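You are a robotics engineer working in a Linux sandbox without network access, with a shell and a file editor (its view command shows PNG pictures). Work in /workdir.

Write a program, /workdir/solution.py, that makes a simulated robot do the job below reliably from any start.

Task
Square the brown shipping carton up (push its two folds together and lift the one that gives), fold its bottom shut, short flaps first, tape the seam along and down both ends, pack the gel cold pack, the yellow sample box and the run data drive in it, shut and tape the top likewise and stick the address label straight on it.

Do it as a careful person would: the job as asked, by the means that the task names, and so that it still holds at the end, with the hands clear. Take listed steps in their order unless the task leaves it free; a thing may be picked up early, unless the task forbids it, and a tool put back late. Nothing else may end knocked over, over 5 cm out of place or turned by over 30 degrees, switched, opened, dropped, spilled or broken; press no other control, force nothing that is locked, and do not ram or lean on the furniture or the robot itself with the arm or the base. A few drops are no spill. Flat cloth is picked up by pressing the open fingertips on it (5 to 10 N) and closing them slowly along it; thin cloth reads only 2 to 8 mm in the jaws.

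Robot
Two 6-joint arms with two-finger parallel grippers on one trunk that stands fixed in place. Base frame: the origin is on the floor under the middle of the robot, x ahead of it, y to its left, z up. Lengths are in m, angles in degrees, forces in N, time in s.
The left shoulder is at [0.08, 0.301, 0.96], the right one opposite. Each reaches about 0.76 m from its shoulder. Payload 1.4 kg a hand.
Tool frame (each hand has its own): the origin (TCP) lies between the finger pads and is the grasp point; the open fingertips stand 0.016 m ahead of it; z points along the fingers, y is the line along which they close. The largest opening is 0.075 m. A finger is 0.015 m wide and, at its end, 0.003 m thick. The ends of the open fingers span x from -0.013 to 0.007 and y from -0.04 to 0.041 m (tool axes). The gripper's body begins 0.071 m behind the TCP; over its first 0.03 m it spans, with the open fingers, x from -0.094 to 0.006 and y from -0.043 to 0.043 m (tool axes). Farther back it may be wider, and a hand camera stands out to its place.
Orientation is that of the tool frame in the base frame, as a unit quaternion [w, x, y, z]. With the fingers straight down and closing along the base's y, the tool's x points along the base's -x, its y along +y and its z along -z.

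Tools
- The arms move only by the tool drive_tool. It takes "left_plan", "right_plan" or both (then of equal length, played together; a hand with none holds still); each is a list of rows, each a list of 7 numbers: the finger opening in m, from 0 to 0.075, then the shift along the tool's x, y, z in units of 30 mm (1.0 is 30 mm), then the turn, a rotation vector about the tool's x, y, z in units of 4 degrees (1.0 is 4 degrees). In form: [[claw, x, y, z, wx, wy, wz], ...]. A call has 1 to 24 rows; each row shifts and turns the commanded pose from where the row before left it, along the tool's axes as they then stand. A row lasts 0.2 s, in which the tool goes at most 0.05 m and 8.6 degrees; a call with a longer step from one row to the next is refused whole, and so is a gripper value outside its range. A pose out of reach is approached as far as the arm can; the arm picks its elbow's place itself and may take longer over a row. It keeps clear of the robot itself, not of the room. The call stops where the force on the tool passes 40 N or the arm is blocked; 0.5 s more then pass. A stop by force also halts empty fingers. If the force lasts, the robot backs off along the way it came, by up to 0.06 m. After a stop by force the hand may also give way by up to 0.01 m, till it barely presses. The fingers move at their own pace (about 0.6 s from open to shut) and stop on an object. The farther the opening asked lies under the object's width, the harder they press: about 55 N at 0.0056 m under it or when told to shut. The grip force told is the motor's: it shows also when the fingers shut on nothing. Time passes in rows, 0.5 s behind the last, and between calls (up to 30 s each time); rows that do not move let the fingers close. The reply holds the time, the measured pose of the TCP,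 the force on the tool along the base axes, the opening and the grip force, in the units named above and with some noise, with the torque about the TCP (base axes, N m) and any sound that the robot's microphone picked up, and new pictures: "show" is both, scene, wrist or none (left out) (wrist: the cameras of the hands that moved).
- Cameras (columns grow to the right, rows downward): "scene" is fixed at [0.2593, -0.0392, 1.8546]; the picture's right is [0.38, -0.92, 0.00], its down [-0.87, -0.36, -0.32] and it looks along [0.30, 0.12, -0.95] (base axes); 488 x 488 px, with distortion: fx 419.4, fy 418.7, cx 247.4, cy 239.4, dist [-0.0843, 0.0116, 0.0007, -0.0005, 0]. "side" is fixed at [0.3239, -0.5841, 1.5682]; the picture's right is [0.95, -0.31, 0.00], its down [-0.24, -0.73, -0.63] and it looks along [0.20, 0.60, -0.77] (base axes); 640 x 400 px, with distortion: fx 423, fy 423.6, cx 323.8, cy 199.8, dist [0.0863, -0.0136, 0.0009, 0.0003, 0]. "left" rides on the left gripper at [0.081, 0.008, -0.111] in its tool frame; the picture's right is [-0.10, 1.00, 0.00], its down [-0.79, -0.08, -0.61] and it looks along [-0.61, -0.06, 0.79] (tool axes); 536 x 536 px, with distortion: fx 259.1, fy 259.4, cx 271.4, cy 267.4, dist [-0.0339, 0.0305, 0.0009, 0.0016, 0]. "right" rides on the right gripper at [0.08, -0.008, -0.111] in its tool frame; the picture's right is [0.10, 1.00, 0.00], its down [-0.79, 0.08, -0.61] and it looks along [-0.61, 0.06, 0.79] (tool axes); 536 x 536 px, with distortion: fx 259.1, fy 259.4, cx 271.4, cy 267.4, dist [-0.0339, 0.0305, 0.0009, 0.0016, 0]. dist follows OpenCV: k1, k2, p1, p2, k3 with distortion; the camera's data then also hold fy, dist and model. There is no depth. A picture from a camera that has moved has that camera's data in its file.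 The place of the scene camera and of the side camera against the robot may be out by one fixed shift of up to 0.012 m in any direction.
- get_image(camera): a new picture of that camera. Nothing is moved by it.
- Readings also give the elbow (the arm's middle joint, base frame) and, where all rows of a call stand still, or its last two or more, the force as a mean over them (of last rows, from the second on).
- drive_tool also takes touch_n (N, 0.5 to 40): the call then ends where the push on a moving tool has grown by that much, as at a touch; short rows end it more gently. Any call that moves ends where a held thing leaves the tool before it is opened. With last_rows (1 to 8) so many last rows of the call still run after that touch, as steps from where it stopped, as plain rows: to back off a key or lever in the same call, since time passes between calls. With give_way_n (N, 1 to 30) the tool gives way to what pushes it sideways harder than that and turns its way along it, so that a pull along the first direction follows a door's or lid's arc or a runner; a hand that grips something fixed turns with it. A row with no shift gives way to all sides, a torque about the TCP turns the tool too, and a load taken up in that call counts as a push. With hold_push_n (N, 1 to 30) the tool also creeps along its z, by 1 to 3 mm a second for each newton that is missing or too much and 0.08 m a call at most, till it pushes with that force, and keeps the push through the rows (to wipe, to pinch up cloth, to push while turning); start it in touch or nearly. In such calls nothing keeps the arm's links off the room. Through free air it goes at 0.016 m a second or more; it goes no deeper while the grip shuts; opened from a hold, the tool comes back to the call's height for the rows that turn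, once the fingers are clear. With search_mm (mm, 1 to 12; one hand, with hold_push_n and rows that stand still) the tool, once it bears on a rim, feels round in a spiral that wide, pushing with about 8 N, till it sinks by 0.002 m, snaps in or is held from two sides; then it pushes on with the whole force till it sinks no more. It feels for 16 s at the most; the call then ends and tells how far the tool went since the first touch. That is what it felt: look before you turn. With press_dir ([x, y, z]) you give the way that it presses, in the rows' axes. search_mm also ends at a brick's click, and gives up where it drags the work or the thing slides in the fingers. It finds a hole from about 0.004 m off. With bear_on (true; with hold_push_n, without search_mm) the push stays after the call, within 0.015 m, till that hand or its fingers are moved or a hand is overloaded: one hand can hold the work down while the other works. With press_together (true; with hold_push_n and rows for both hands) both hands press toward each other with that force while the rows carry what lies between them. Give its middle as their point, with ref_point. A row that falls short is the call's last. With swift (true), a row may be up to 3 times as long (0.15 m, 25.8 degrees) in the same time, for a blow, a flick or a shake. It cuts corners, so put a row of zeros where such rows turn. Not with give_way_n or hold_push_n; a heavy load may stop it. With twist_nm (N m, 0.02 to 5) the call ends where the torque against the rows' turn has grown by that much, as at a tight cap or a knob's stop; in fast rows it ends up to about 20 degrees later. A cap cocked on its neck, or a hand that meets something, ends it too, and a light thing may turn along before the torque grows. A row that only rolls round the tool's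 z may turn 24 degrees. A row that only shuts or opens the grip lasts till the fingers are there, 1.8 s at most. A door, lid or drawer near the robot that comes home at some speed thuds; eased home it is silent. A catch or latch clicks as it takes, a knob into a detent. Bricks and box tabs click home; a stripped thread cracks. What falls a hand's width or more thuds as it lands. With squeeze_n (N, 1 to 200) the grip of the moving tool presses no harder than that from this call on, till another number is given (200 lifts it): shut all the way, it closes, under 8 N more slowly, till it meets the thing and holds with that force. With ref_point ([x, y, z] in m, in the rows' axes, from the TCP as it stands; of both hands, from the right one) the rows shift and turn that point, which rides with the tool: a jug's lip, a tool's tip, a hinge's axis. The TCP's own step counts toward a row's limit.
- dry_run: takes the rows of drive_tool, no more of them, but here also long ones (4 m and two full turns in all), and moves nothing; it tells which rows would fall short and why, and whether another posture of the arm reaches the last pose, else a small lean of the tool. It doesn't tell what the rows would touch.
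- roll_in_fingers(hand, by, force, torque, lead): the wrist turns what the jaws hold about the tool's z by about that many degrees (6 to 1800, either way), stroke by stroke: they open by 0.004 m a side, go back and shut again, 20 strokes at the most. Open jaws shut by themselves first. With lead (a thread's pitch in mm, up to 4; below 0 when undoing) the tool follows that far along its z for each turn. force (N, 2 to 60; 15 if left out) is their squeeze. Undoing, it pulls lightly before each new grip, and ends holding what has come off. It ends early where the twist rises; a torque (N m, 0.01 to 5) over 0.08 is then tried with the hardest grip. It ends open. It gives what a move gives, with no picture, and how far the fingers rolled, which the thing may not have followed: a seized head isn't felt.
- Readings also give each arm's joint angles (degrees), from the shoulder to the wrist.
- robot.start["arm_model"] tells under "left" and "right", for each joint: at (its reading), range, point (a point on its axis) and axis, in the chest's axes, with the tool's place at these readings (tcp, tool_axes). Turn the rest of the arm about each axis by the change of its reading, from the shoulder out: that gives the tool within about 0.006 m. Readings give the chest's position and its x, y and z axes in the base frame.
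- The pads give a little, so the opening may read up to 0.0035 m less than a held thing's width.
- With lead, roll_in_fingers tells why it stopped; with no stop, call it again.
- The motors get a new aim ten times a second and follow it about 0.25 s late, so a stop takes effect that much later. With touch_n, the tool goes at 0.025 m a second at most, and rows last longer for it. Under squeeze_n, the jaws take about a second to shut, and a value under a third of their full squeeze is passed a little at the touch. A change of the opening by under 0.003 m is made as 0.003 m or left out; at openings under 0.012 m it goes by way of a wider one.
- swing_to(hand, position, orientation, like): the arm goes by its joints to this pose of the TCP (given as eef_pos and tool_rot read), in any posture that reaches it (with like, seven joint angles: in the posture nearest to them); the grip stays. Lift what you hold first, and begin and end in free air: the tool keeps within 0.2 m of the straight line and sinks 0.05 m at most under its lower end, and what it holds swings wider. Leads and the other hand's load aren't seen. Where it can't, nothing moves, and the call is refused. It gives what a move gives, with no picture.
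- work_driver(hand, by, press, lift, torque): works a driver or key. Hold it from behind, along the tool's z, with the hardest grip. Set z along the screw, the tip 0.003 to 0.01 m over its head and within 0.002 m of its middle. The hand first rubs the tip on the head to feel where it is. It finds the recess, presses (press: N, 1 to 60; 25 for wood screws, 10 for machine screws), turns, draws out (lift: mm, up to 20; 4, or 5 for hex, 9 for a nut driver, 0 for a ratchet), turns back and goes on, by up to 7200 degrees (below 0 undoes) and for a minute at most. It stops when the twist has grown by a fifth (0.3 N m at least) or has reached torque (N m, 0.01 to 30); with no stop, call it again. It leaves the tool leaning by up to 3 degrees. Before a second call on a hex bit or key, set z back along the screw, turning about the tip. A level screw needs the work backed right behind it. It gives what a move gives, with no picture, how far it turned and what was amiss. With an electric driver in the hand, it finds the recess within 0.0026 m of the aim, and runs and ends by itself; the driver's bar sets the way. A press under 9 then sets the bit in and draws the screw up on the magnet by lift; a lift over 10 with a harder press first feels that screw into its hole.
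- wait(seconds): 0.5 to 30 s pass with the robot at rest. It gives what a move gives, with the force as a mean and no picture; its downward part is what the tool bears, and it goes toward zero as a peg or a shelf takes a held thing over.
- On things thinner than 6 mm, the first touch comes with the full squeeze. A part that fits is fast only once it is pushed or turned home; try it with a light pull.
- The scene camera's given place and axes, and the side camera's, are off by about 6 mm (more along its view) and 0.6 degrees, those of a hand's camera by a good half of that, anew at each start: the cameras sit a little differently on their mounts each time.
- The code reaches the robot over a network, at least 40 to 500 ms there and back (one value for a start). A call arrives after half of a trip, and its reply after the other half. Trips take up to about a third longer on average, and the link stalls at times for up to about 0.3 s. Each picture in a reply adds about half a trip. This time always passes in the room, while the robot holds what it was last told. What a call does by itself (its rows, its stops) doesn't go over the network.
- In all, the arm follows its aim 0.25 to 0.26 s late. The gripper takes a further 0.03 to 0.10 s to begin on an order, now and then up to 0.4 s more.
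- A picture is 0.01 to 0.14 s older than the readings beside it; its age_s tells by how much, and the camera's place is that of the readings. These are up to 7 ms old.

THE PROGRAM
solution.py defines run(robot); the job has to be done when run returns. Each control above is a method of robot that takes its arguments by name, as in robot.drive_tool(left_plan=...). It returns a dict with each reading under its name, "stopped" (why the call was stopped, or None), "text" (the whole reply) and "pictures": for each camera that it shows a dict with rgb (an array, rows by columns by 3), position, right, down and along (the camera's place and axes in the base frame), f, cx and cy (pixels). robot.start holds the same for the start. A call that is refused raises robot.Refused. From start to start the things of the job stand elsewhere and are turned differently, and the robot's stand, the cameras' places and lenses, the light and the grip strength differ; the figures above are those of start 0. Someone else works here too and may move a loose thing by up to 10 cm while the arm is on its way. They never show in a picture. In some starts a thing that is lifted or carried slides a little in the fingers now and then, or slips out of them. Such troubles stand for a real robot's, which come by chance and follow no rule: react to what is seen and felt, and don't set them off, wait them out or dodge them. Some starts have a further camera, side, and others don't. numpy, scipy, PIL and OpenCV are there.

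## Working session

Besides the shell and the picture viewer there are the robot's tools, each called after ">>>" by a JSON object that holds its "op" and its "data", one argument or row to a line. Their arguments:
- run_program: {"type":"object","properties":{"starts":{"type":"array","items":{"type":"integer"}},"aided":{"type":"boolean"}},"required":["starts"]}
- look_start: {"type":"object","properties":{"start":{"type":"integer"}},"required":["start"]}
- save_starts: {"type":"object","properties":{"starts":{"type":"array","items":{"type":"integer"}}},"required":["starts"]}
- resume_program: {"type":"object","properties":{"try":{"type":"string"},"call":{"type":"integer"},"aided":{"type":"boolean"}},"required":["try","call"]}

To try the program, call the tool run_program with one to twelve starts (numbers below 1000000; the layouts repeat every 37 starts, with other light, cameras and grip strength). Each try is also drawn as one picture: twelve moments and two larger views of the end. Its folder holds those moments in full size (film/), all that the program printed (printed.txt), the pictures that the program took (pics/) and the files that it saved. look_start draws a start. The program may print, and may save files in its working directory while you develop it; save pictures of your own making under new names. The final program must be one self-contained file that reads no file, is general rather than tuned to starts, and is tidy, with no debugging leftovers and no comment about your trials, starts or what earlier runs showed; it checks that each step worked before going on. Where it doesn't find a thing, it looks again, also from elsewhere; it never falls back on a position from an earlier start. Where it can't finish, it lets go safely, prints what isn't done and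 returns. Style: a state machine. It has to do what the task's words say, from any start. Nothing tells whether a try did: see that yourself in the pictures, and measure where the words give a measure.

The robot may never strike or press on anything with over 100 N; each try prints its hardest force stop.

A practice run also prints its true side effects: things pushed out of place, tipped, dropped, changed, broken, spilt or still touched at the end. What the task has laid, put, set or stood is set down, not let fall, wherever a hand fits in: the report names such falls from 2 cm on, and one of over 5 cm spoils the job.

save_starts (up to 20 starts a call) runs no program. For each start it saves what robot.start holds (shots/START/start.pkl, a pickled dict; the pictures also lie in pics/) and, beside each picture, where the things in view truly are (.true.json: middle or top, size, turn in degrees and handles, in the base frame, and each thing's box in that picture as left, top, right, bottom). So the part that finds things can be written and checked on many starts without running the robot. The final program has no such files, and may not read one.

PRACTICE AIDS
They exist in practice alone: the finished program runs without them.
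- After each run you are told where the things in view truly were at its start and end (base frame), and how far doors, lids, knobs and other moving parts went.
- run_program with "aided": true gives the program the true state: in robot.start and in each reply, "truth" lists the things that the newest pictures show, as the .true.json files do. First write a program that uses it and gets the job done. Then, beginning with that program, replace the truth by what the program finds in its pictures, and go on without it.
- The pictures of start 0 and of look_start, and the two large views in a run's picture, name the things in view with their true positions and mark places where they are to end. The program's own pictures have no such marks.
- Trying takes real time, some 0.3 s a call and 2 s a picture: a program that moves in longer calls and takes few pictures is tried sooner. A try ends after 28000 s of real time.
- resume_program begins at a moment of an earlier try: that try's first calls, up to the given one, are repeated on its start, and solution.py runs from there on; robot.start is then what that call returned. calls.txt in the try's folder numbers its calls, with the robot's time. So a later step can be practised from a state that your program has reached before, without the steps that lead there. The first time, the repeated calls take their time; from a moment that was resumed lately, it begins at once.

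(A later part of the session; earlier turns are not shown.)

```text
truly, at the start (base frame, m): brown shipping carton middle [0.413, 0.067, 0.742], turned -55.0 degrees; gel cold pack middle [0.466, 0.517, 0.757], turned -168.0 degrees; brown shipping carton inside top [0.376, 0.042, 0.828], turned -55.0 degrees; yellow sample box middle [0.475, 0.425, 0.765], turned -171.0 degrees; run data drive middle [0.484, 0.334, 0.754], turned -175.0 degrees; address label middle [0.399, -0.475, 0.821], turned -84.0 degrees; brown shipping carton left bottom flap middle [0.319, 0.044, 0.749], turned to 0.0 degrees (shut 90.0, open 0.0); brown shipping carton front bottom flap middle [0.336, 0.013, 0.742], turned to 0.0 degrees (shut 90.0, open 0.0); brown shipping carton left wall middle [0.392, 0.096, 0.749], turned to 2.0 degrees (shut 90.0, open 0.0); brown shipping carton back bottom flap middle [0.434, -0.126, 0.752], turned to 0.0 degrees (shut 90.0, open 0.0); brown shipping carton right bottom flap middle [0.458, -0.152, 0.745], turned to -0.0 degrees (shut 90.0, open 0.0); brown shipping carton back wall middle [0.511, -0.071, 0.752], turned to 178.0 degrees (shut 90.0, open 0.0); brown shipping carton left top flap middle [0.466, 0.148, 0.749], turned to 0.0 degrees (shut 90.0, open 0.0); brown shipping carton front top flap middle [0.489, 0.121, 0.742], turned to 0.0 degrees (shut 90.0, open 0.0); outgoing goods board middle [0.475, 0.425, 0.742], turned -174.0 degrees; brown shipping carton back top flap middle [0.587, -0.017, 0.752], turned to 0.0 degrees (shut 90.0, open 0.0)
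truly, at the end (base frame, m): brown shipping carton middle [0.488, 0.076, 0.792], turned -45.0 degrees; address label middle [0.387, -0.018, 0.845], turned 48.0 degrees; label feeder middle [0.417, -0.468, 0.782], turned -84.0 degrees; outgoing goods board middle [0.446, 0.473, 0.742], turned 170.0 degrees; packing tool board middle [0.446, -0.395, 0.742], turned -84.0 degrees; blue tape gun middle [0.427, -0.315, 0.774], turned 16.0 degrees
truly, parts that move: brown shipping carton left bottom flap turns from 90 (shut) to 0 (open) degrees: 0 at the start, 0 to 162.9 on the way, 89.7 at the end; brown shipping carton front bottom flap turns from 90 (shut) to 0 (open) degrees: 0 at the start, 0 to 90.3 on the way, 90 at the end; brown shipping carton left wall turns from 90 (shut) to 0 (open) degrees: 2 at the start, 2 to 135 on the way, 87.7 at the end; brown shipping carton back bottom flap turns from 90 (shut) to 0 (open) degrees: 0 at the start, -8.9 to 90.3 on the way, 90 at the end; brown shipping carton right bottom flap turns from 90 (shut) to 0 (open) degrees: -0 at the start, -0 to 152.2 on the way, 89.7 at the end; brown shipping carton back wall turns from 90 (shut) to 0 (open) degrees: 178 at the start, 45 to 178 on the way, 92.3 at the end; brown shipping carton left top flap turns from 90 (shut) to 0 (open) degrees: 0 at the start, 0 to 154.8 on the way, 89.9 at the end; brown shipping carton front top flap turns from 90 (shut) to 0 (open) degrees: 0 at the start, -0.8 to 90.3 on the way, 90.1 at the end
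The carton is packed, taped and labelled.

start 301: the program ran to its end; ended at 513 s after 366 calls; force stops 0; side effects: none; picture: runs/123_start301/film.png
truly, at the start (base frame, m): brown shipping carton middle [0.524, 0.144, 0.742], turned -96.0 degrees; gel cold pack middle [0.47, 0.533, 0.757], turned -106.0 degrees; brown shipping carton inside top [0.48, 0.148, 0.828], turned -96.0 degrees; yellow sample box middle [0.555, 0.498, 0.765], turned -109.0 degrees; run data drive middle [0.64, 0.463, 0.754], turned -113.0 degrees; address label middle [0.464, -0.379, 0.821], turned -92.0 degrees; brown shipping carton back bottom flap middle [0.414, -0.016, 0.752], turned to 0.0 degrees (shut 90.0, open 0.0); brown shipping carton right bottom flap middle [0.415, -0.052, 0.745], turned to -0.0 degrees (shut 90.0, open 0.0); brown shipping carton left bottom flap middle [0.438, 0.187, 0.749], turned to 0.0 degrees (shut 90.0, open 0.0); brown shipping carton front bottom flap middle [0.431, 0.153, 0.742], turned to 0.0 degrees (shut 90.0, open 0.0); brown shipping carton back wall middle [0.508, -0.025, 0.752], turned to 178.0 degrees (shut 90.0, open 0.0); brown shipping carton left wall middle [0.528, 0.179, 0.749], turned to 2.0 degrees (shut 90.0, open 0.0); brown shipping carton back top flap middle [0.601, -0.035, 0.752], turned to 0.0 degrees (shut 90.0, open 0.0); blue tape gun middle [0.514, -0.227, 0.774], turned 8.0 degrees; brown shipping carton left top flap middle [0.617, 0.17, 0.749], turned to 0.0 degrees (shut 90.0, open 0.0); brown shipping carton front top flap middle [0.618, 0.135, 0.742], turned to 0.0 degrees (shut 90.0, open 0.0)
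truly, at the end (base frame, m): brown shipping carton middle [0.323, 0.268, 0.876], turned -93.0 degrees; gel cold pack middle [0.47, 0.533, 0.757], turned -106.0 degrees; brown shipping carton inside top [0.41, 0.264, 0.921], turned -93.0 degrees; yellow sample box middle [0.555, 0.498, 0.765], turned -109.0 degrees; run data drive middle [0.64, 0.463, 0.754], turned -113.0 degrees; address label middle [0.464, -0.379, 0.821], turned -92.0 degrees; brown shipping carton front bottom flap middle [0.343, 0.267, 0.965], turned to 28.5 degrees (shut 90.0, open 0.0); brown shipping carton left wall middle [0.416, 0.382, 0.876], turned to 87.7 degrees (shut 90.0, open 0.0); brown shipping carton left bottom flap middle [0.412, 0.34, 0.915], turned to 101.1 degrees (shut 90.0, open 0.0); brown shipping carton left top flap middle [0.416, 0.381, 0.786], turned to 1.0 degrees (shut 90.0, open 0.0); brown shipping carton front top flap middle [0.328, 0.268, 0.783], turned to 6.4 degrees (shut 90.0, open 0.0); brown shipping carton back bottom flap middle [0.496, 0.252, 0.97], turned to 0.2 degrees (shut 90.0, open 0.0); brown shipping carton right bottom flap middle [0.407, 0.182, 0.924], turned to 88.1 degrees (shut 90.0, open 0.0); label feeder middle [0.49, -0.38, 0.782], turned -92.0 degrees; brown shipping carton back wall middle [0.496, 0.252, 0.876], turned to 92.3 degrees (shut 90.0, open 0.0); brown shipping carton right wall middle [0.403, 0.139, 0.876], turned to 87.7 degrees (shut 90.0, open 0.0)
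truly, parts that move: brown shipping carton back bottom flap turns from 90 (shut) to 0 (open) degrees: 0 at the start, -7.8 to 12.9 on the way, 0.2 at the end; brown shipping carton right bottom flap turns from 90 (shut) to 0 (open) degrees: -0 at the start, -0 to 148.2 on the way, 88.1 at the end; brown shipping carton left bottom flap turns from 90 (shut) to 0 (open) degrees: 0 at the start, 0 to 168.6 on the way, 101.1 at the end; brown shipping carton front bottom flap turns from 90 (shut) to 0 (open) degrees: 0 at the start, 0 to 53.1 on the way, 28.5 at the end; brown shipping carton back wall turns from 90 (shut) to 0 (open) degrees: 178 at the start, 45 to 178 on the way, 92.3 at the end; brown shipping carton left wall turns from 90 (shut) to 0 (open) degrees: 2 at the start, 2 to 123.1 on the way, 87.7 at the end; brown shipping carton back top flap turns from 90 (shut) to 0 (open) degrees: 0 at the start, -2 to 2.8 on the way, 1 at the end; brown shipping carton left top flap turns from 90 (shut) to 0 (open) degrees: 0 at the start, 0 to 1 on the way, 1 at the end
Stopped because the arms can't reach to fold the flaps. Not done: shut and tape its bottom, pack the gel cold pack, pack the yellow sample box, pack the run data drive, shut and tape its top, stick the label on.

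start 302: the program ran to its end; ended at 1514 s after 795 calls; force stops 0; side effects: none; picture: runs/123_start302/film.png
truly, at the start (base frame, m): brown shipping carton middle [0.485, 0.058, 0.742], turned -80.0 degrees; gel cold pack middle [0.526, 0.336, 0.757], turned 9.0 degrees; brown shipping carton inside top [0.441, 0.05, 0.828], turned -80.0 degrees; yellow sample box middle [0.523, 0.428, 0.765], turned 5.0 degrees; run data drive middle [0.519, 0.519, 0.754], turned 2.0 degrees; address label middle [0.533, -0.461, 0.821], turned -80.0 degrees; brown shipping carton left bottom flap middle [0.39, 0.076, 0.749], turned to 0.0 degrees (shut 90.0, open 0.0); brown shipping carton front bottom flap middle [0.392, 0.041, 0.742], turned to 0.0 degrees (shut 90.0, open 0.0); brown shipping carton back bottom flap middle [0.422, -0.126, 0.752], turned to 0.0 degrees (shut 90.0, open 0.0); brown shipping carton left wall middle [0.478, 0.092, 0.749], turned to 2.0 degrees (shut 90.0, open 0.0); brown shipping carton right bottom flap middle [0.432, -0.16, 0.745], turned to -0.0 degrees (shut 90.0, open 0.0); brown shipping carton left top flap middle [0.567, 0.108, 0.749], turned to 0.0 degrees (shut 90.0, open 0.0); brown shipping carton back wall middle [0.515, -0.109, 0.752], turned to 178.0 degrees (shut 90.0, open 0.0); brown shipping carton right wall middle [0.521, -0.144, 0.745], turned to 2.0 degrees (shut 90.0, open 0.0); brown shipping carton front top flap middle [0.577, 0.074, 0.742], turned to 0.0 degrees (shut 90.0, open 0.0); outgoing goods board middle [0.523, 0.428, 0.742], turned 2.0 degrees
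truly, at the end (base frame, m): brown shipping carton middle [0.546, 0.012, 0.792], turned -54.0 degrees; address label middle [0.44, -0.063, 0.845], turned 37.0 degrees; outgoing goods board middle [0.523, 0.428, 0.742], turned 2.0 degrees; label feeder middle [0.559, -0.458, 0.782], turned -79.0 degrees
truly, parts that move: brown shipping carton left bottom flap turns from 90 (shut) to 0 (open) degrees: 0 at the start, 0 to 154 on the way, 89.7 at the end; brown shipping carton front bottom flap turns from 90 (shut) to 0 (open) degrees: 0 at the start, -0.7 to 90.3 on the way, 90 at the end; brown shipping carton back bottom flap turns from 90 (shut) to 0 (open) degrees: 0 at the start, -8.1 to 90.3 on the way, 90 at the end; brown shipping carton left wall turns from 90 (shut) to 0 (open) degrees: 2 at the start, 2 to 125.8 on the way, 87.7 at the end; brown shipping carton right bottom flap turns from 90 (shut) to 0 (open) degrees: -0 at the start, -0 to 158.9 on the way, 89.7 at the end; brown shipping carton left top flap turns from 90 (shut) to 0 (open) degrees: 0 at the start, 0 to 150.7 on the way, 89.9 at the end; brown shipping carton back wall turns from 90 (shut) to 0 (open) degrees: 178 at the start, 45 to 178 on the way, 92.3 at the end; brown shipping carton right wall turns from 90 (shut) to 0 (open) degrees: 2 at the start, 2 to 135 on the way, 87.7 at the end
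The carton is packed, taped and labelled.

start 303: the program ran to its end; ended at 1390 s after 998 calls; force stops 0; side effects: none; picture: runs/123_start303/film.png
truly, at the start (base frame, m): brown shipping carton middle [0.466, 0.107, 0.742], turned -107.0 degrees; gel cold pack middle [0.536, 0.487, 0.757], turned 127.0 degrees; brown shipping carton inside top [0.424, 0.12, 0.828], turned -107.0 degrees; yellow sample box middle [0.456, 0.441, 0.765], turned 123.0 degrees; run data drive middle [0.376, 0.395, 0.754], turned 119.0 degrees; address label middle [0.391, -0.421, 0.821], turned -88.0 degrees; brown shipping carton back bottom flap middle [0.327, -0.028, 0.752], turned to 0.0 degrees (shut 90.0, open 0.0); brown shipping carton left bottom flap middle [0.39, 0.167, 0.749], turned to 0.0 degrees (shut 90.0, open 0.0); brown shipping carton front bottom flap middle [0.376, 0.134, 0.742], turned to 0.0 degrees (shut 90.0, open 0.0); outgoing goods board middle [0.456, 0.441, 0.742], turned 120.0 degrees; brown shipping carton back wall middle [0.417, -0.056, 0.752], turned to 178.0 degrees (shut 90.0, open 0.0); brown shipping carton left wall middle [0.476, 0.141, 0.749], turned to 2.0 degrees (shut 90.0, open 0.0); brown shipping carton back top flap middle [0.507, -0.083, 0.752], turned to 0.0 degrees (shut 90.0, open 0.0); brown shipping carton left top flap middle [0.563, 0.115, 0.749], turned to 0.0 degrees (shut 90.0, open 0.0); blue tape gun middle [0.429, -0.265, 0.774], turned 12.0 degrees; brown shipping carton front top flap middle [0.556, 0.08, 0.742], turned to 0.0 degrees (shut 90.0, open 0.0)
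truly, at the end (base frame, m): brown shipping carton middle [0.462, 0.122, 0.792], turned -67.0 degrees; gel cold pack middle [0.419, 0.095, 0.759], turned -67.0 degrees; brown shipping carton inside top [0.382, 0.088, 0.748], turned -67.0 degrees; yellow sample box middle [0.337, 0.079, 0.766], turned 113.0 degrees; run data drive middle [0.398, 0.137, 0.78], turned 113.0 degrees; address label middle [0.391, -0.421, 0.821], turned -88.0 degrees; label feeder middle [0.417, -0.42, 0.782], turned -88.0 degrees; brown shipping carton left top flap middle [0.335, 0.198, 0.882], turned to -1.4 degrees (shut 90.0, open 0.0); outgoing goods board middle [0.456, 0.441, 0.742], turned 120.0 degrees; packing tool board middle [0.443, -0.344, 0.742], turned -88.0 degrees; brown shipping carton left wall middle [0.335, 0.197, 0.792], turned to 87.7 degrees (shut 90.0, open 0.0); blue tape gun middle [0.43, -0.267, 0.774], turned 11.0 degrees
truly, parts that move: brown shipping carton back bottom flap turns from 90 (shut) to 0 (open) degrees: 0 at the start, -20.8 to 90.3 on the way, 90 at the end; brown shipping carton left bottom flap turns from 90 (shut) to 0 (open) degrees: 0 at the start, 0 to 155.5 on the way, 89.7 at the end; brown shipping carton front bottom flap turns from 90 (shut) to 0 (open) degrees: 0 at the start, -4.9 to 90.3 on the way, 90 at the end; brown shipping carton back wall turns from 90 (shut) to 0 (open) degrees: 178 at the start, 45 to 178 on the way, 92.3 at the end; brown shipping carton left wall turns from 90 (shut) to 0 (open) degrees: 2 at the start, 2 to 135 on the way, 87.7 at the end; brown shipping carton back top flap turns from 90 (shut) to 0 (open) degrees: 0 at the start, 0 to 17.4 on the way, 4.3 at the end; brown shipping carton left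 top flap turns from 90 (shut) to 0 (open) degrees: 0 at the start, -2 to 2.2 on the way, -1.4 at the end; brown shipping carton front top flap turns from 90 (shut) to 0 (open) degrees: 0 at the start, -0.1 to 6.7 on the way, -0 at the end
Stopped because the step short_flaps didn't succeed. Not done: shut and tape its top, stick the label on.

start 304: the program ran to its end; ended at 1315 s after 774 calls; force stops 0; side effects: none; picture: runs/123_start304/film.png
truly, at the start (base frame, m): brown shipping carton middle [0.382, 0.119, 0.742], turned -66.0 degrees; gel cold pack middle [0.293, 0.345, 0.757], turned 17.0 degrees; brown shipping carton inside top [0.341, 0.1, 0.828], turned -66.0 degrees; yellow sample box middle [0.276, 0.435, 0.765], turned 14.0 degrees; run data drive middle [0.259, 0.525, 0.754], turned 10.0 degrees; address label middle [0.36, -0.436, 0.821], turned -95.0 degrees; outgoing goods board middle [0.276, 0.435, 0.742], turned 11.0 degrees; brown shipping carton front bottom flap middle [0.296, 0.081, 0.742], turned to 0.0 degrees (shut 90.0, open 0.0); brown shipping carton left bottom flap middle [0.285, 0.114, 0.749], turned to 0.0 degrees (shut 90.0, open 0.0); brown shipping carton back bottom flap middle [0.364, -0.075, 0.752], turned to 0.0 degrees (shut 90.0, open 0.0); brown shipping carton right bottom flap middle [0.382, -0.105, 0.745], turned to -0.0 degrees (shut 90.0, open 0.0); brown shipping carton left wall middle [0.367, 0.151, 0.749], turned to 2.0 degrees (shut 90.0, open 0.0); brown shipping carton back wall middle [0.45, -0.037, 0.752], turned to 178.0 degrees (shut 90.0, open 0.0); brown shipping carton front top flap middle [0.467, 0.156, 0.742], turned to 0.0 degrees (shut 90.0, open 0.0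); brown shipping carton left top flap middle [0.45, 0.187, 0.749], turned to 0.0 degrees (shut 90.0, open 0.0); brown shipping carton back top flap middle [0.536, 0.001, 0.752], turned to 0.0 degrees (shut 90.0, open 0.0)
truly, at the end (base frame, m): brown shipping carton middle [0.541, 0.036, 0.792], turned -54.0 degrees; address label middle [0.426, -0.04, 0.845], turned 36.0 degrees; outgoing goods board middle [0.276, 0.435, 0.742], turned 11.0 degrees; label feeder middle [0.388, -0.441, 0.782], turned -95.0 degrees; packing tool board middle [0.422, -0.367, 0.742], turned -95.0 degrees; blue tape gun middle [0.411, -0.285, 0.774], turned 5.0 degrees
truly, parts that move: brown shipping carton front bottom flap turns from 90 (shut) to 0 (open) degrees: 0 at the start, 0 to 90.3 on the way, 90 at the end; brown shipping carton left bottom flap turns from 90 (shut) to 0 (open) degrees: 0 at the start, 0 to 157.9 on the way, 89.7 at the end; brown shipping carton back bottom flap turns from 90 (shut) to 0 (open) degrees: 0 at the start, -7.8 to 90.3 on the way, 90 at the end; brown shipping carton right bottom flap turns from 90 (shut) to 0 (open) degrees: -0 at the start, -0 to 150.8 on the way, 89.7 at the end; brown shipping carton left wall turns from 90 (shut) to 0 (open) degrees: 2 at the start, 2 to 135 on the way, 87.7 at the end; brown shipping carton back wall turns from 90 (shut) to 0 (open) degrees: 178 at the start, 45 to 178 on the way, 92.3 at the end; brown shipping carton front top flap turns from 90 (shut) to 0 (open) degrees: 0 at the start, 0 to 90 on the way, 89.9 at the end; brown shipping carton left top flap turns from 90 (shut) to 0 (open) degrees: 0 at the start, 0 to 152 on the way, 89.9 at the end
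The carton is packed, taped and labelled.
```

```bash
cd /workdir; ls runs | tail -15; wc -l src/*.py; cat runs/123_start301/printed.txt | tail -20; cat runs/123_start303/printed.txt | tail; cat runs/123_start300/printed.txt | tail
```

```text
120_start281
121_start281
122_start287
123_start293
123_start294
123_start295
123_start296
123_start297
123_start298
123_start299
123_start300
123_start301
123_start302
123_start303
123_start304
   185 src/bench.py
    87 src/cam.py
   139 src/carton.py
    79 src/dev.py
    92 src/eyes.py
   206 src/job.py
   192 src/kin.py
   287 src/packer.py
   277 src/rig.py
   129 src/room.py
   126 src/see.py
   380 src/shaper.py
   285 src/taper.py
   121 src/things.py
   120 src/touch.py
     9 src/x1.py
    16 src/x2.py
  2730 total
Stopped because the arms can't reach to fold the flaps. Not done: shut and tape its bottom, pack the gel cold pack, pack the yellow sample box, pack the run data drive, shut and tape its top, stick the label on.
Stopped because the step short_flaps didn't succeed. Not done: shut and tape its top, stick the label on.
The carton is packed, taped and labelled.
```

```bash
cd /workdir; cat src/shaper.py
```

```text
def stations(headings):
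    return grid(np.arange(0.33, 0.57, 0.01), np.arange(-0.14, 0.27, 0.01), headings)


def needs(value, what):
    log('rating', what, value) #D
    if value < -0.45:
        raise GiveUp("the arms can't reach to " + what)


class Mover:
    """Moves the carton between two fingertips."""

    def __init__(self, bench):
        self.bench, self.arms = bench, bench.arms

    def plan(self, grips, goal, lift=0.0, land=0.0, carton=None):
        """Rating of a move to a spot by way of a lift, and each hand's pose with its push at a share of the way."""
        carton = carton or self.bench.carton

        def touch(side, share, height):
            (point, normal), way = grips[side], share * (goal - carton.spot)
            F = moved(carton._replace(spot=carton.spot + way).frame, height * UP)
            blocks = [(F @ pose(point - END * normal), (0.3, 2 * END, 0.3))] if land else carton.blocks(F)
            return Touch(apply(F, point), F[:3, :3] @ normal, blocks, rz(way[2]))

        R, value = attitudes(self.arms, both(lambda side: [touch(side, 0, 0).off(0.025), touch(side, 0, 0), touch(side, 0.5, lift),
                                                           touch(side, 1, land), touch(side, 1, land).off(0.025)]), cornered)
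        return value, lambda side, share, height, push=0.0, gap=0.0: touch(side, share, height).off(gap).pressed(R[side], push, 0.6 * (height > 0))

    def convey(self, grips, goal, push, lift=0.0, land=0.0):
        """With a height to land at, the carton is given time to swing round the fingertips. It is let slip the last
        millimetres: pressed on the table, it would slide between them under the full squeeze and go askew."""
        arms, (value, hand) = self.arms, self.plan(grips, goal, lift, land)
        needs(value, "move the carton")
        arms.claw = both(lambda side: 0.0)
        self.bench.approach(both(lambda side: hand(side, 0, 0, gap=0.03)[0]))
        arms.settle(both(lambda side: hand(side, 0, 0, gap=0.014)[0]))
        arms.move(both(lambda side: [hand(side, 0, 0), hand(side, 0, 0, push)]), 0.008)
        self.bench.peek('squeezed') #D
        arms.move(both(lambda side: [hand(side, share, lift, push) for share in np.linspace(0, 1, 6)]), 0.009, 3)
        self.bench.peek('conveyed') #D
        if land:
            arms.hold(2.5)
        low = land + (0.012 if land else 0.3 * lift)
        arms.move(both(lambda side: hand(side, 1, low, push)), 0.008)
        self.bench.peek('landed') #D
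        arms.move(both(lambda side: hand(side, 1, low, gap=0.004)), 0.004)
        arms.move(both(lambda side: hand(side, 1, low, gap=0.03)), 0.008)

    def station(self, rating, headings, limits=None, skip=()):
        """The spot, free and not far off, at which the standing carton is rated best."""
        spots = stations(headings)
        free = self.bench.floor_room(spots, around(plate(0.185, 0.255, 0), 6), 0.035, skip) / 0.015
        spots, free = spots[free > min(0, free.max() - 0.5)], free[free > min(0, free.max() - 0.5)]
        costs = np.linalg.norm((spots - self.bench.carton.spot) / (1.5, 1.5, 400), axis=1)
        goal, value = best_spot(spots, free if limits is None else np.minimum(free, limits(spots)), costs, rating)
        log('station', goal, value) #D
        return goal, value

    def bring(self, rating, headings, limits=None, skip=()):
        """Move the standing carton to a station unless it is nearly as well placed already."""
        goal, best = self.station(rating, headings, limits, skip)
        for lead in (0.004, 0.008, 0.013, 0.013):
            carton = self.bench.carton
            if rating(carton.spot) > min(best, 0.8) - 0.3 and apply(inv(self.bench.brink), carton.polygons())[..., 0].min() > -0.05:
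                return
            if carton.is_loose():
                self.tip(goal)
            else:
                self.hop(goal, lead)
            self.bench.see_carton()

    def hop(self, goal, lead):
        """Take the standing carton by its short or its long walls as far toward a spot as the arms can follow.
        If it slides on the table, it trails the hands, which lead it by so much."""
        carton, lift = self.bench.carton, 0.015 if self.bench.carton.LEGS else 0.0
        hops = [(both(lambda side: on_wall(walls[side], 0.015)), carton.spot + share * (goal - carton.spot), share)
                for walls in (SHORT, LONG) for share in (1, 0.8, 0.6, 0.4, 0.2)]
        grips, goal, _ = max(hops, key=lambda hop: 3 * min(self.plan(*hop[:2], lift)[0], 0.5) + hop[2])
        lag = 0 if lift else lead / (np.linalg.norm((goal - carton.spot) * (1, 1, 0.0015)) + 0.001)
        self.convey(grips, goal + lag * (goal - carton.spot), 6.5, lift)
        self.bench.note_carton(carton._replace(spot=goal))

    def plan_tip(self, goal):
        """Rating and the left hand's poses for tipping the open tube on its far end by a long flap, to stand at a spot."""
        carton = self.bench.carton
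        lying = isinstance(carton, Tube)
        here, there = (spot(on_table(x) @ pose((ahead, 0, 0))) for x, ahead in ((carton.spot, 0.1355 if lying else -0.088), (goal, -0.088)))
        grips = np.array([pose((0, y, 0), aim(yaw, 90, 90)) for y in (0, -0.03, 0.03) for yaw in (-30, -20, -38, -10)])

        def hand(share, tilt, lift=0.0, bend=0.0, dip=0.0, gap=0.0):
            edge = on_table(here + share * (there - here)) @ pose(lift * UP, ry(tilt))
            return edge @ pose((-0.186, 0.0008 * bend, 0.174), ry(-bend)) @ pose((-0.07 - gap, 0, 0), ry(dip)) @ grips

        tilt, dip, raised = (0, 12, 18) if lying else (90, -15, 70)
        stacks = [hand(0, tilt, dip=dip, gap=0.05), hand(0, tilt, dip=dip), hand(0, raised, 0.005), hand(0.5, raised / 2 + 25, 0.012),
                  hand(1, 50, 0.012), hand(1, 62), hand(1, 76, bend=6), hand(1, 90, bend=15), hand(1, 90, dip=-22, gap=0.04)]
        ratings = rate(self.bench.room, "left", stacks, 0.04, touch=(), skip=("carton",)) - np.arange(len(grips)) / 100
        return ratings.max(), [stack[ratings.argmax()] for stack in stacks]

    def tip(self, goal):
        """Till a flap is folded in, the walls would fold up under a squeeze; so the tube is moved by one flap."""
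        arms, (value, path) = self.arms, self.plan_tip(goal)
        needs(value, "stand the carton up")
        self.bench.stand_aside("right")
        arms.claw["left"] = 0.045
        self.bench.approach({"left": path[0]})
        arms.settle({"left": path[0]})
        arms.move({"left": path[1]}, 0.012)
        arms.grip("left", 0.0, squeeze_n=30)
        self.bench.peek('pinched %.4f' % arms.width('left')) #D
        if arms.width("left") > 0.0005:
            arms.move({"left": path[2:-1]}, 0.014, 4)
            self.bench.note_carton(Inverted(goal, (0,) * 4))
        self.bench.peek('tipped %.4f' % arms.width('left')) #D
        arms.grip("left", 0.07, squeeze_n=200)
        arms.move({"left": arms.at("left") @ pose((0, 0, -0.05))})


class Squarer:
    """Opens the flat carton into a square tube."""

    SQUEEZE = ((9, 0), (15, 0.003), (21, 0.013), (22, 0.018), (20, 0.027), (17, 0.04), (13, 0.06), (9, 0.09), (5, 0.12))
    LEAN = {"left": 18, "right": -2}
    DRAG = {"left": vec(-0.03, 0.05, 0.009), "right": vec(-0.03, -0.17, 0.011)}

    def __init__(self, bench):
        self.bench, self.arms = bench, bench.arms

    @staticmethod
    def finger(side, y, z, lean):
        return tip_at((0, y, z), rx(-SIGN[side] * lean) @ ry(172 - 100 * z))

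    @staticmethod
    def shift(angle):
        return np.interp(angle, (48, 110), (0, 0.16))

    def arc(self, side, angle):
        """The right hand turns its wall up while the left one, just off the table, pushes the carton along under it."""
        if side == "left":
            return self.finger(side, 0.123 - self.shift(angle), 0.013, max(10, angle - 62))
        return self.finger(side, -0.121 - 0.16 * cos(angle) - self.shift(angle), 0.16 * sin(angle), 0.4 * angle - 5)

    def opened(self, x):
        return Tube(spot(on_table(x) @ pose((0, -self.shift(122), 0))), (58,))

    def ratings(self, spots):
        """How well the hands get at both folds of the flat carton at each spot."""
        keys = {"left": [self.finger("left", 0.137, 0, self.LEAN["left"]), self.arc("left", 85), self.arc("left", 122)],
                "right": [self.finger("right", -0.307, 0, self.LEAN["right"]), self.arc("right", 80), self.arc("right", 122)]}
        values = [rate(self.bench.room, side, [frames(spots) @ T for T in keys[side]], 0.0, touch=(), skip=("table", "carton"))
                  for side in SIDES]
        free = self.bench.floor_room(spots, around(rectangle(-0.137, 0.137, -0.29, 0.12, 0), 8), 0.05)
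        return np.min([*values, free / 0.015], 0)

    def make_room(self):
        spots, here = stations(range(-24, 33, 4)), self.bench.carton.spot
        goal, best = best_spot(spots, self.ratings(spots), np.linalg.norm((spots - here) / (0.8, 0.8, 200), axis=1),
                               lambda x: self.plan_bend(self.opened(x))[0])
        log('flat to', here, goal, best) #D
        for share in (0.7, 0.45, 0.2):
            here = self.bench.carton.spot
            value = min(self.ratings(here[None])[0], self.plan_bend(self.opened(here))[0])
            if value > share * min(best, 0.8) or (np.abs(here - goal) < (0.008, 0.008, 3)).all():
                return
            self.drag(Tube(goal, (2,)))

    def drag(self, goal):
        """Slide the flat carton under two fingertips. If it gapes, it may rest on something: they feel how far down it goes."""
        arms, carton, rest = self.arms, self.bench.carton, both(lambda side: 0.0)
        above = (0.03 + 0.172 * sin(carton.angles[0])) * UP
        touches = both(lambda side: [flat.touch(self.DRAG[side], UP) for flat in (goal._replace(spot=carton.spot), goal)])
        R, value = attitudes(arms, touches, end_on)
        needs(value, "move the flat carton")

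        def stroke(side):
            start, end = (touch.off(max(0.0, rest[side])).pose(R[side]) for touch in touches[side])
            way = (end - start)[:3, 3] / (np.linalg.norm(end - start) + 0.003)
            end = moved(end, 0.003 * way)
            return [start, (start, -8 * UP), (start, 4 * way - 8 * UP), (end, 4 * way - 8 * UP), end, moved(end, above)]

        arms.claw = both(lambda side: 0.0)
        starts = both(lambda side: stroke(side)[0])
        self.bench.approach(both(lambda side: moved(starts[side], above)))
        for _ in range(9 if carton.angles[0] > 8 else 0):
            rest.update(arms.push(starts, both(lambda side: -UP), 4, 8, 0.008))
        arms.move(both(stroke), 0.009)
        self.bench.note_carton(goal)
        self.bench.see_carton()

    def hand(self, side, T, inward=0.0, down=0.0):
        """A pose and a force in the base frame. Near the stand, the hand leans away so that its camera keeps clear of it."""
        F = self.bench.carton.frame
        away = pose(TIP, ry(np.interp((F @ T)[0, 3], (0.3, 0.335), (8, 0)))) @ pose(-TIP)
        return F @ T @ away, F[:3, :3] @ vec(0, -SIGN[side] * inward, -down)

    def open(self, vigour):
        """Push the two folds together and lift the right one; if it gives, turn its wall on past upright."""
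        arms, flat = self.arms, self.bench.carton
        gape = max(0.0, 0.172 * sin(flat.angles[0]) - 0.013)

        def at_folds(z, force=0.0, gap=0.0, rise=0.0):
            y = -0.123 - math.sqrt(0.17 ** 2 - (z + 0.006) ** 2)
            down = (0, 0) if rise else (3 + 3 * (not gap), -0.5 if z else 2.5)
            return {"left": self.hand("left", self.finger("left", 0.123 + gap, rise, self.LEAN["left"]), 0.9 * force, down[0]),
                    "right": self.hand("right", self.finger("right", y - gap, z + rise, self.LEAN["right"] + 175 * z), force, down[1])}

        arms.claw = both(lambda side: 0.0)
        self.bench.approach({side: T for side, (T, _) in at_folds(gape, 0, 0.008, 0.08).items()})
        arms.settle({side: T for side, (T, _) in at_folds(gape, 0, 0.008, 0.03).items()})
        arms.move(at_folds(gape, 0, 0.012), 0.006)
        for force, z in self.SQUEEZE:
            z += gape * (1 - z / 0.12)
            arms.move(at_folds(z, vigour * min(force, 1 / (z + 0.015))), 0.01, 2)
            self.bench.peek((force, z), force in (22, 5)) #D
        if np.linalg.norm(arms.point("left") - arms.point("right")) < 0.4:
            self.turn_up()
        else:
            arms.move(both(lambda side: [at_folds(*stage)[side] for stage in ((0.05,), (0.005,), (0, 0, 0.012, 0.01), (0, 0, 0.012, 0.08))]), 0.01)
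        return self.bench.see_carton(self.opened(flat.spot), flat, flat._replace(angles=(30,)))

    def turn_up(self):
        """The left fingertips are kept off the table, on which they would jam."""
        arms, flat, sag = self.arms, self.bench.carton, both(lambda side: 0.0)
        arms.move({"left": self.hand("left", self.arc("left", 0), 2)}, 0.004)
        for angle in (55, 70, 85, 100, 110, 122):
            sag["left"] = np.clip(sag["left"] + TABLE + 0.008 - arms.point("left")[2], 0, 0.012)
            arms.move(both(lambda side: self.hand(side, moved(self.arc(side, angle), sag[side] * UP), 2.5)), 0.01, 4)
            self.bench.peek(angle) #D
            if np.linalg.norm(arms.spring("left")) > 18:
                break
        shift = self.shift(angle)
        back = [self.finger("right", -0.13 - 0.15 * cos(a) - shift, 0.15 * sin(a), 0.4 * angle - 5) for a in np.linspace(angle - 15, 50, 4)]
        arms.move({"right": [flat.frame @ T for T in (*back, self.finger("right", -0.27 - shift, 0.19, 30))]}, 0.012)
        arms.move({"left": [flat.frame @ moved(self.arc("left", angle), (0, 0.035, 0.015)), flat.frame @ self.finger("left", 0.19 - shift, 0.12, 30)]})
        self.bench.note_carton(self.opened(flat.spot))

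    def plan_bend(self, tube):
        """The pin goes near the middle of the wall; where room is short, wherever there is the most."""
        middle = np.interp(tube.spot[2], (5, 18), (0.01, -0.04))
        plans = [self.plan_pinned(tube, middle)]
        if plans[0][0] < 0.1:
            plans += [self.plan_pinned(tube, middle - y) for y in (0.03, 0.06)]
        return max(plans, key=lambda plan: plan[0])

    def plan_pinned(self, tube, y):
        """The left hand pins the front wall by its flap; the right one pushes the right wall over."""
        def touch(side, angle):
            bent, normal = tube._replace(angles=(angle,)), vec(0, -sin(angle), -cos(angle))
            if side == "left":
                return bent.touch(vec(-0.121, y, 0.004), UP)
            point = vec(-0.012, -0.121 - 0.14 * cos(angle), 0.002 + 0.14 * sin(angle)) + 0.002 * normal
            return bent.touch(point, normal, rot(tube.frame[:3, 0], -0.4 * (angle - 90)))

        start = tube.angles[0]
        R, value = attitudes(self.arms, both(lambda side: [touch(side, start).off(0.025), touch(side, start), touch(side, 135)]))
        return value, lambda side, angle, push=0.0, gap=0.0: touch(side, angle).off(gap).pressed(R[side], push)

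    def bend(self):
        """Bend the walls' creases well past square, so that they spring back to it."""
        arms, start = self.arms, self.bench.carton.angles[0]
        value, hand = self.plan_bend(self.bench.carton)
        needs(value, "square the carton")
        arms.claw = both(lambda side: 0.0)
        self.bench.approach(both(lambda side: hand(side, start, gap=0.03)[0]))
        arms.settle({"left": hand("left", start, gap=0.015)[0]})
        pin, force = hand("left", start, 16)
        arms.move({"left": [pin, (pin, force), (pin, force - 2 * self.bench.carton.frame[:3, 1])]}, 0.01)
        self.bench.peek('pinned'); log(arms.force('left')) #D
        arms.move({"right": [hand("right", angle, 3) for angle in np.linspace(start, 145, 7)]}, 0.012)
        arms.hold(np.interp(start, (70, 85), (4, 1.5)))
        self.bench.peek('bent') #D
        arms.move({"right": [hand("right", angle, gap=0.015) for angle in (135, 120, 105, 90, 75)]}, 0.015)
        arms.move({"left": [hand("left", start), hand("left", start, gap=0.03)]}, 0.012)
        self.bench.note_carton(self.bench.carton._replace(angles=(85,)))
        return self.bench.see_carton()


class Folder:
    """Folds two opposite flaps at once, so that the pushes on the carton cancel. Angles come as (left, right)."""

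    def __init__(self, bench):
        self.bench, self.arms = bench, bench.arms

    @staticmethod
    def folded(box, walls, angles):
        bent = dict(zip(walls.values(), np.broadcast_to(angles, len(walls))))
        return box._replace(angles=[bent.get(k, angle) for k, angle in enumerate(box.angles)])

    @staticmethod
    def props(box, walls, side):
        """Where one flap is much further in than the other, its hand only bears on it near the crease, to steady the carton."""
        least = max(box.flaps(walls).min(), 0)
        return least < 40 and box.angles[walls[side]] > least + 20

    def touch(self, box, walls, side, angle, locking=False):
        if self.props(box, walls, side):
            return box.touch(*on_flap(walls[side], box.angles[walls[side]], 0.022))
        radius = np.interp(angle, (0, 25, 60, 90), (0.066, 0.066, 0.06, 0.05) if walls is SHORT else (0.066, 0.068, 0.069, 0.062))
        turn = rot((box.frame @ hinge(walls[side]))[:3, 1], -0.4 * min(angle, 135) - 0.6 * locking * min(angle, 25))
        return self.folded(box, walls, angle).touch(*on_flap(walls[side], angle, radius), turn)

    def plan(self, box, walls, locking=False):
        angles, manner = ((0, 62, 100, 150), to_the_last) if walls is SHORT else ((0, 45, 90), anyhow)
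        if locking:
            angles, manner = (0, 25, 66), cornered_at_first
        touches = both(lambda side: [self.touch(box, walls, side, angle, locking) for angle in angles])
        R, value = attitudes(self.arms, both(lambda side: [touches[side][0].off(0.025), *touches[side]]), manner)

        def hands(angles, gaps=0.0):
            return {side: self.touch(box, walls, side, angle, locking).off(gap).pose(R[side])
                    for side, angle, gap in zip(SIDES, angles, np.broadcast_to(gaps, 2))}

        return max(value, 3 * value if walls is SHORT else value), hands

    def lock(self, hands):
        """Bend the first two flaps in briskly: till they lie between the others, the tube buckles if the fingers slide."""
        box, angles = self.bench.carton, (8, 20, 32, 44)
        self.arms.move({side: [hands((0, 0))[side]] + [(hands((a, a))[side], -4 * self.touch(box, SHORT, side, a).normal) for a in angles]
                        for side in SIDES}, 0.03, 8)
        self.bench.peek('lock') #D
        return np.full(2, angles[-1] - 5.0)

    def bend(self, walls, hands, ends):
        """Bend flaps to their angles or till they resist, and let them spring back. Gives the angles reached."""
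        arms, box = self.arms, self.bench.carton
        starts = rests = box.flaps(walls)
        bending = np.array([not self.props(box, walls, side) for side in walls])
        ends = ends if bending.all() else np.minimum(ends, 100)
        arms.settle(hands(starts, 0.012))
        if box.is_loose():
            starts = self.lock(hands)
        spans, reached, slid, slack = np.maximum(ends - starts, 1), starts, dict.fromkeys(walls, 0.0), 2
        for _ in range(6 + int(spans.max() / 7)):
            angles = starts + spans * min(1, np.min((reached + (11 if 10 < reached.min() < 50 else 14) - starts) / spans))
            dips = np.where(bending, angles - 10, starts)
            flaps = {side: box.frame[:3, :3] @ hinge(walls[side])[:3, :3] @ ry(-dip) for side, dip in zip(walls, dips)}
            arms.push({side: moved(T, slid[side] * flaps[side][:, 2]) for side, T in hands(angles, -0.012 * ~bending).items()},
                      {side: -R[:, 0] for side, R in flaps.items()}, 1, 16)
            misses = {side: v @ flaps[side] for side, v in arms.left_over(hands(angles)).items()}
            slid = {side: np.clip(slid[side] + 0.6 * v[2], -0.015, 0.025) for side, v in misses.items()}
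            reached = angles + bending * np.degrees([v[0] / 0.055 for v in misses.values()])
            self.bench.peek(reached.round(), False) #D
            slack += (angles > ends - 1).all()
            if (reached > ends - slack).all():
                break
        arms.hold(1.5)
        self.bench.peek('folded') #D
        reached = bending * reached
        rests = np.maximum(rests, 0.72 * reached - 18)
        way = [hands(a, 0.005) for a in np.linspace(reached, rests, 4)] + [hands(rests, 0.035)]
        arms.move({side: [stage[side] for stage in way] for side in walls})
        self.bench.note_carton(self.folded(box, walls, rests))
        log('reached', reached) #D
        return reached

    def fold(self, walls, ends):
        box = self.bench.carton
        value, hands = self.plan(box, walls, box.is_loose())
        needs(value, "fold the flaps")
        self.arms.claw = both(lambda side: 0.0)
        self.bench.approach(hands(box.flaps(walls), 0.03))
        reached = self.bend(walls, hands, ends)
        self.see_outcome(walls, box)
        return reached

    def see_outcome(self, walls, before):
        """A flap may still stand, if its finger slid off; card is then seen in its old place."""
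        bench, meant = self.bench, self.bench.carton
        meant = meant._replace(spot=bench.see_carton(meant, before).spot)
        box, share = find_carton(bench.views, meant)
        for side, k in walls.items():
            standing = self.folded(box, {side: k}, 0)
            if card_beyond(bench.views, box, standing) > 0.66:
                box, share = max((box, share), find_carton(bench.views, standing), key=lambda found: found[1])
                log('!! standing', side, box.angles) #D
        bench.note_carton(box)
```

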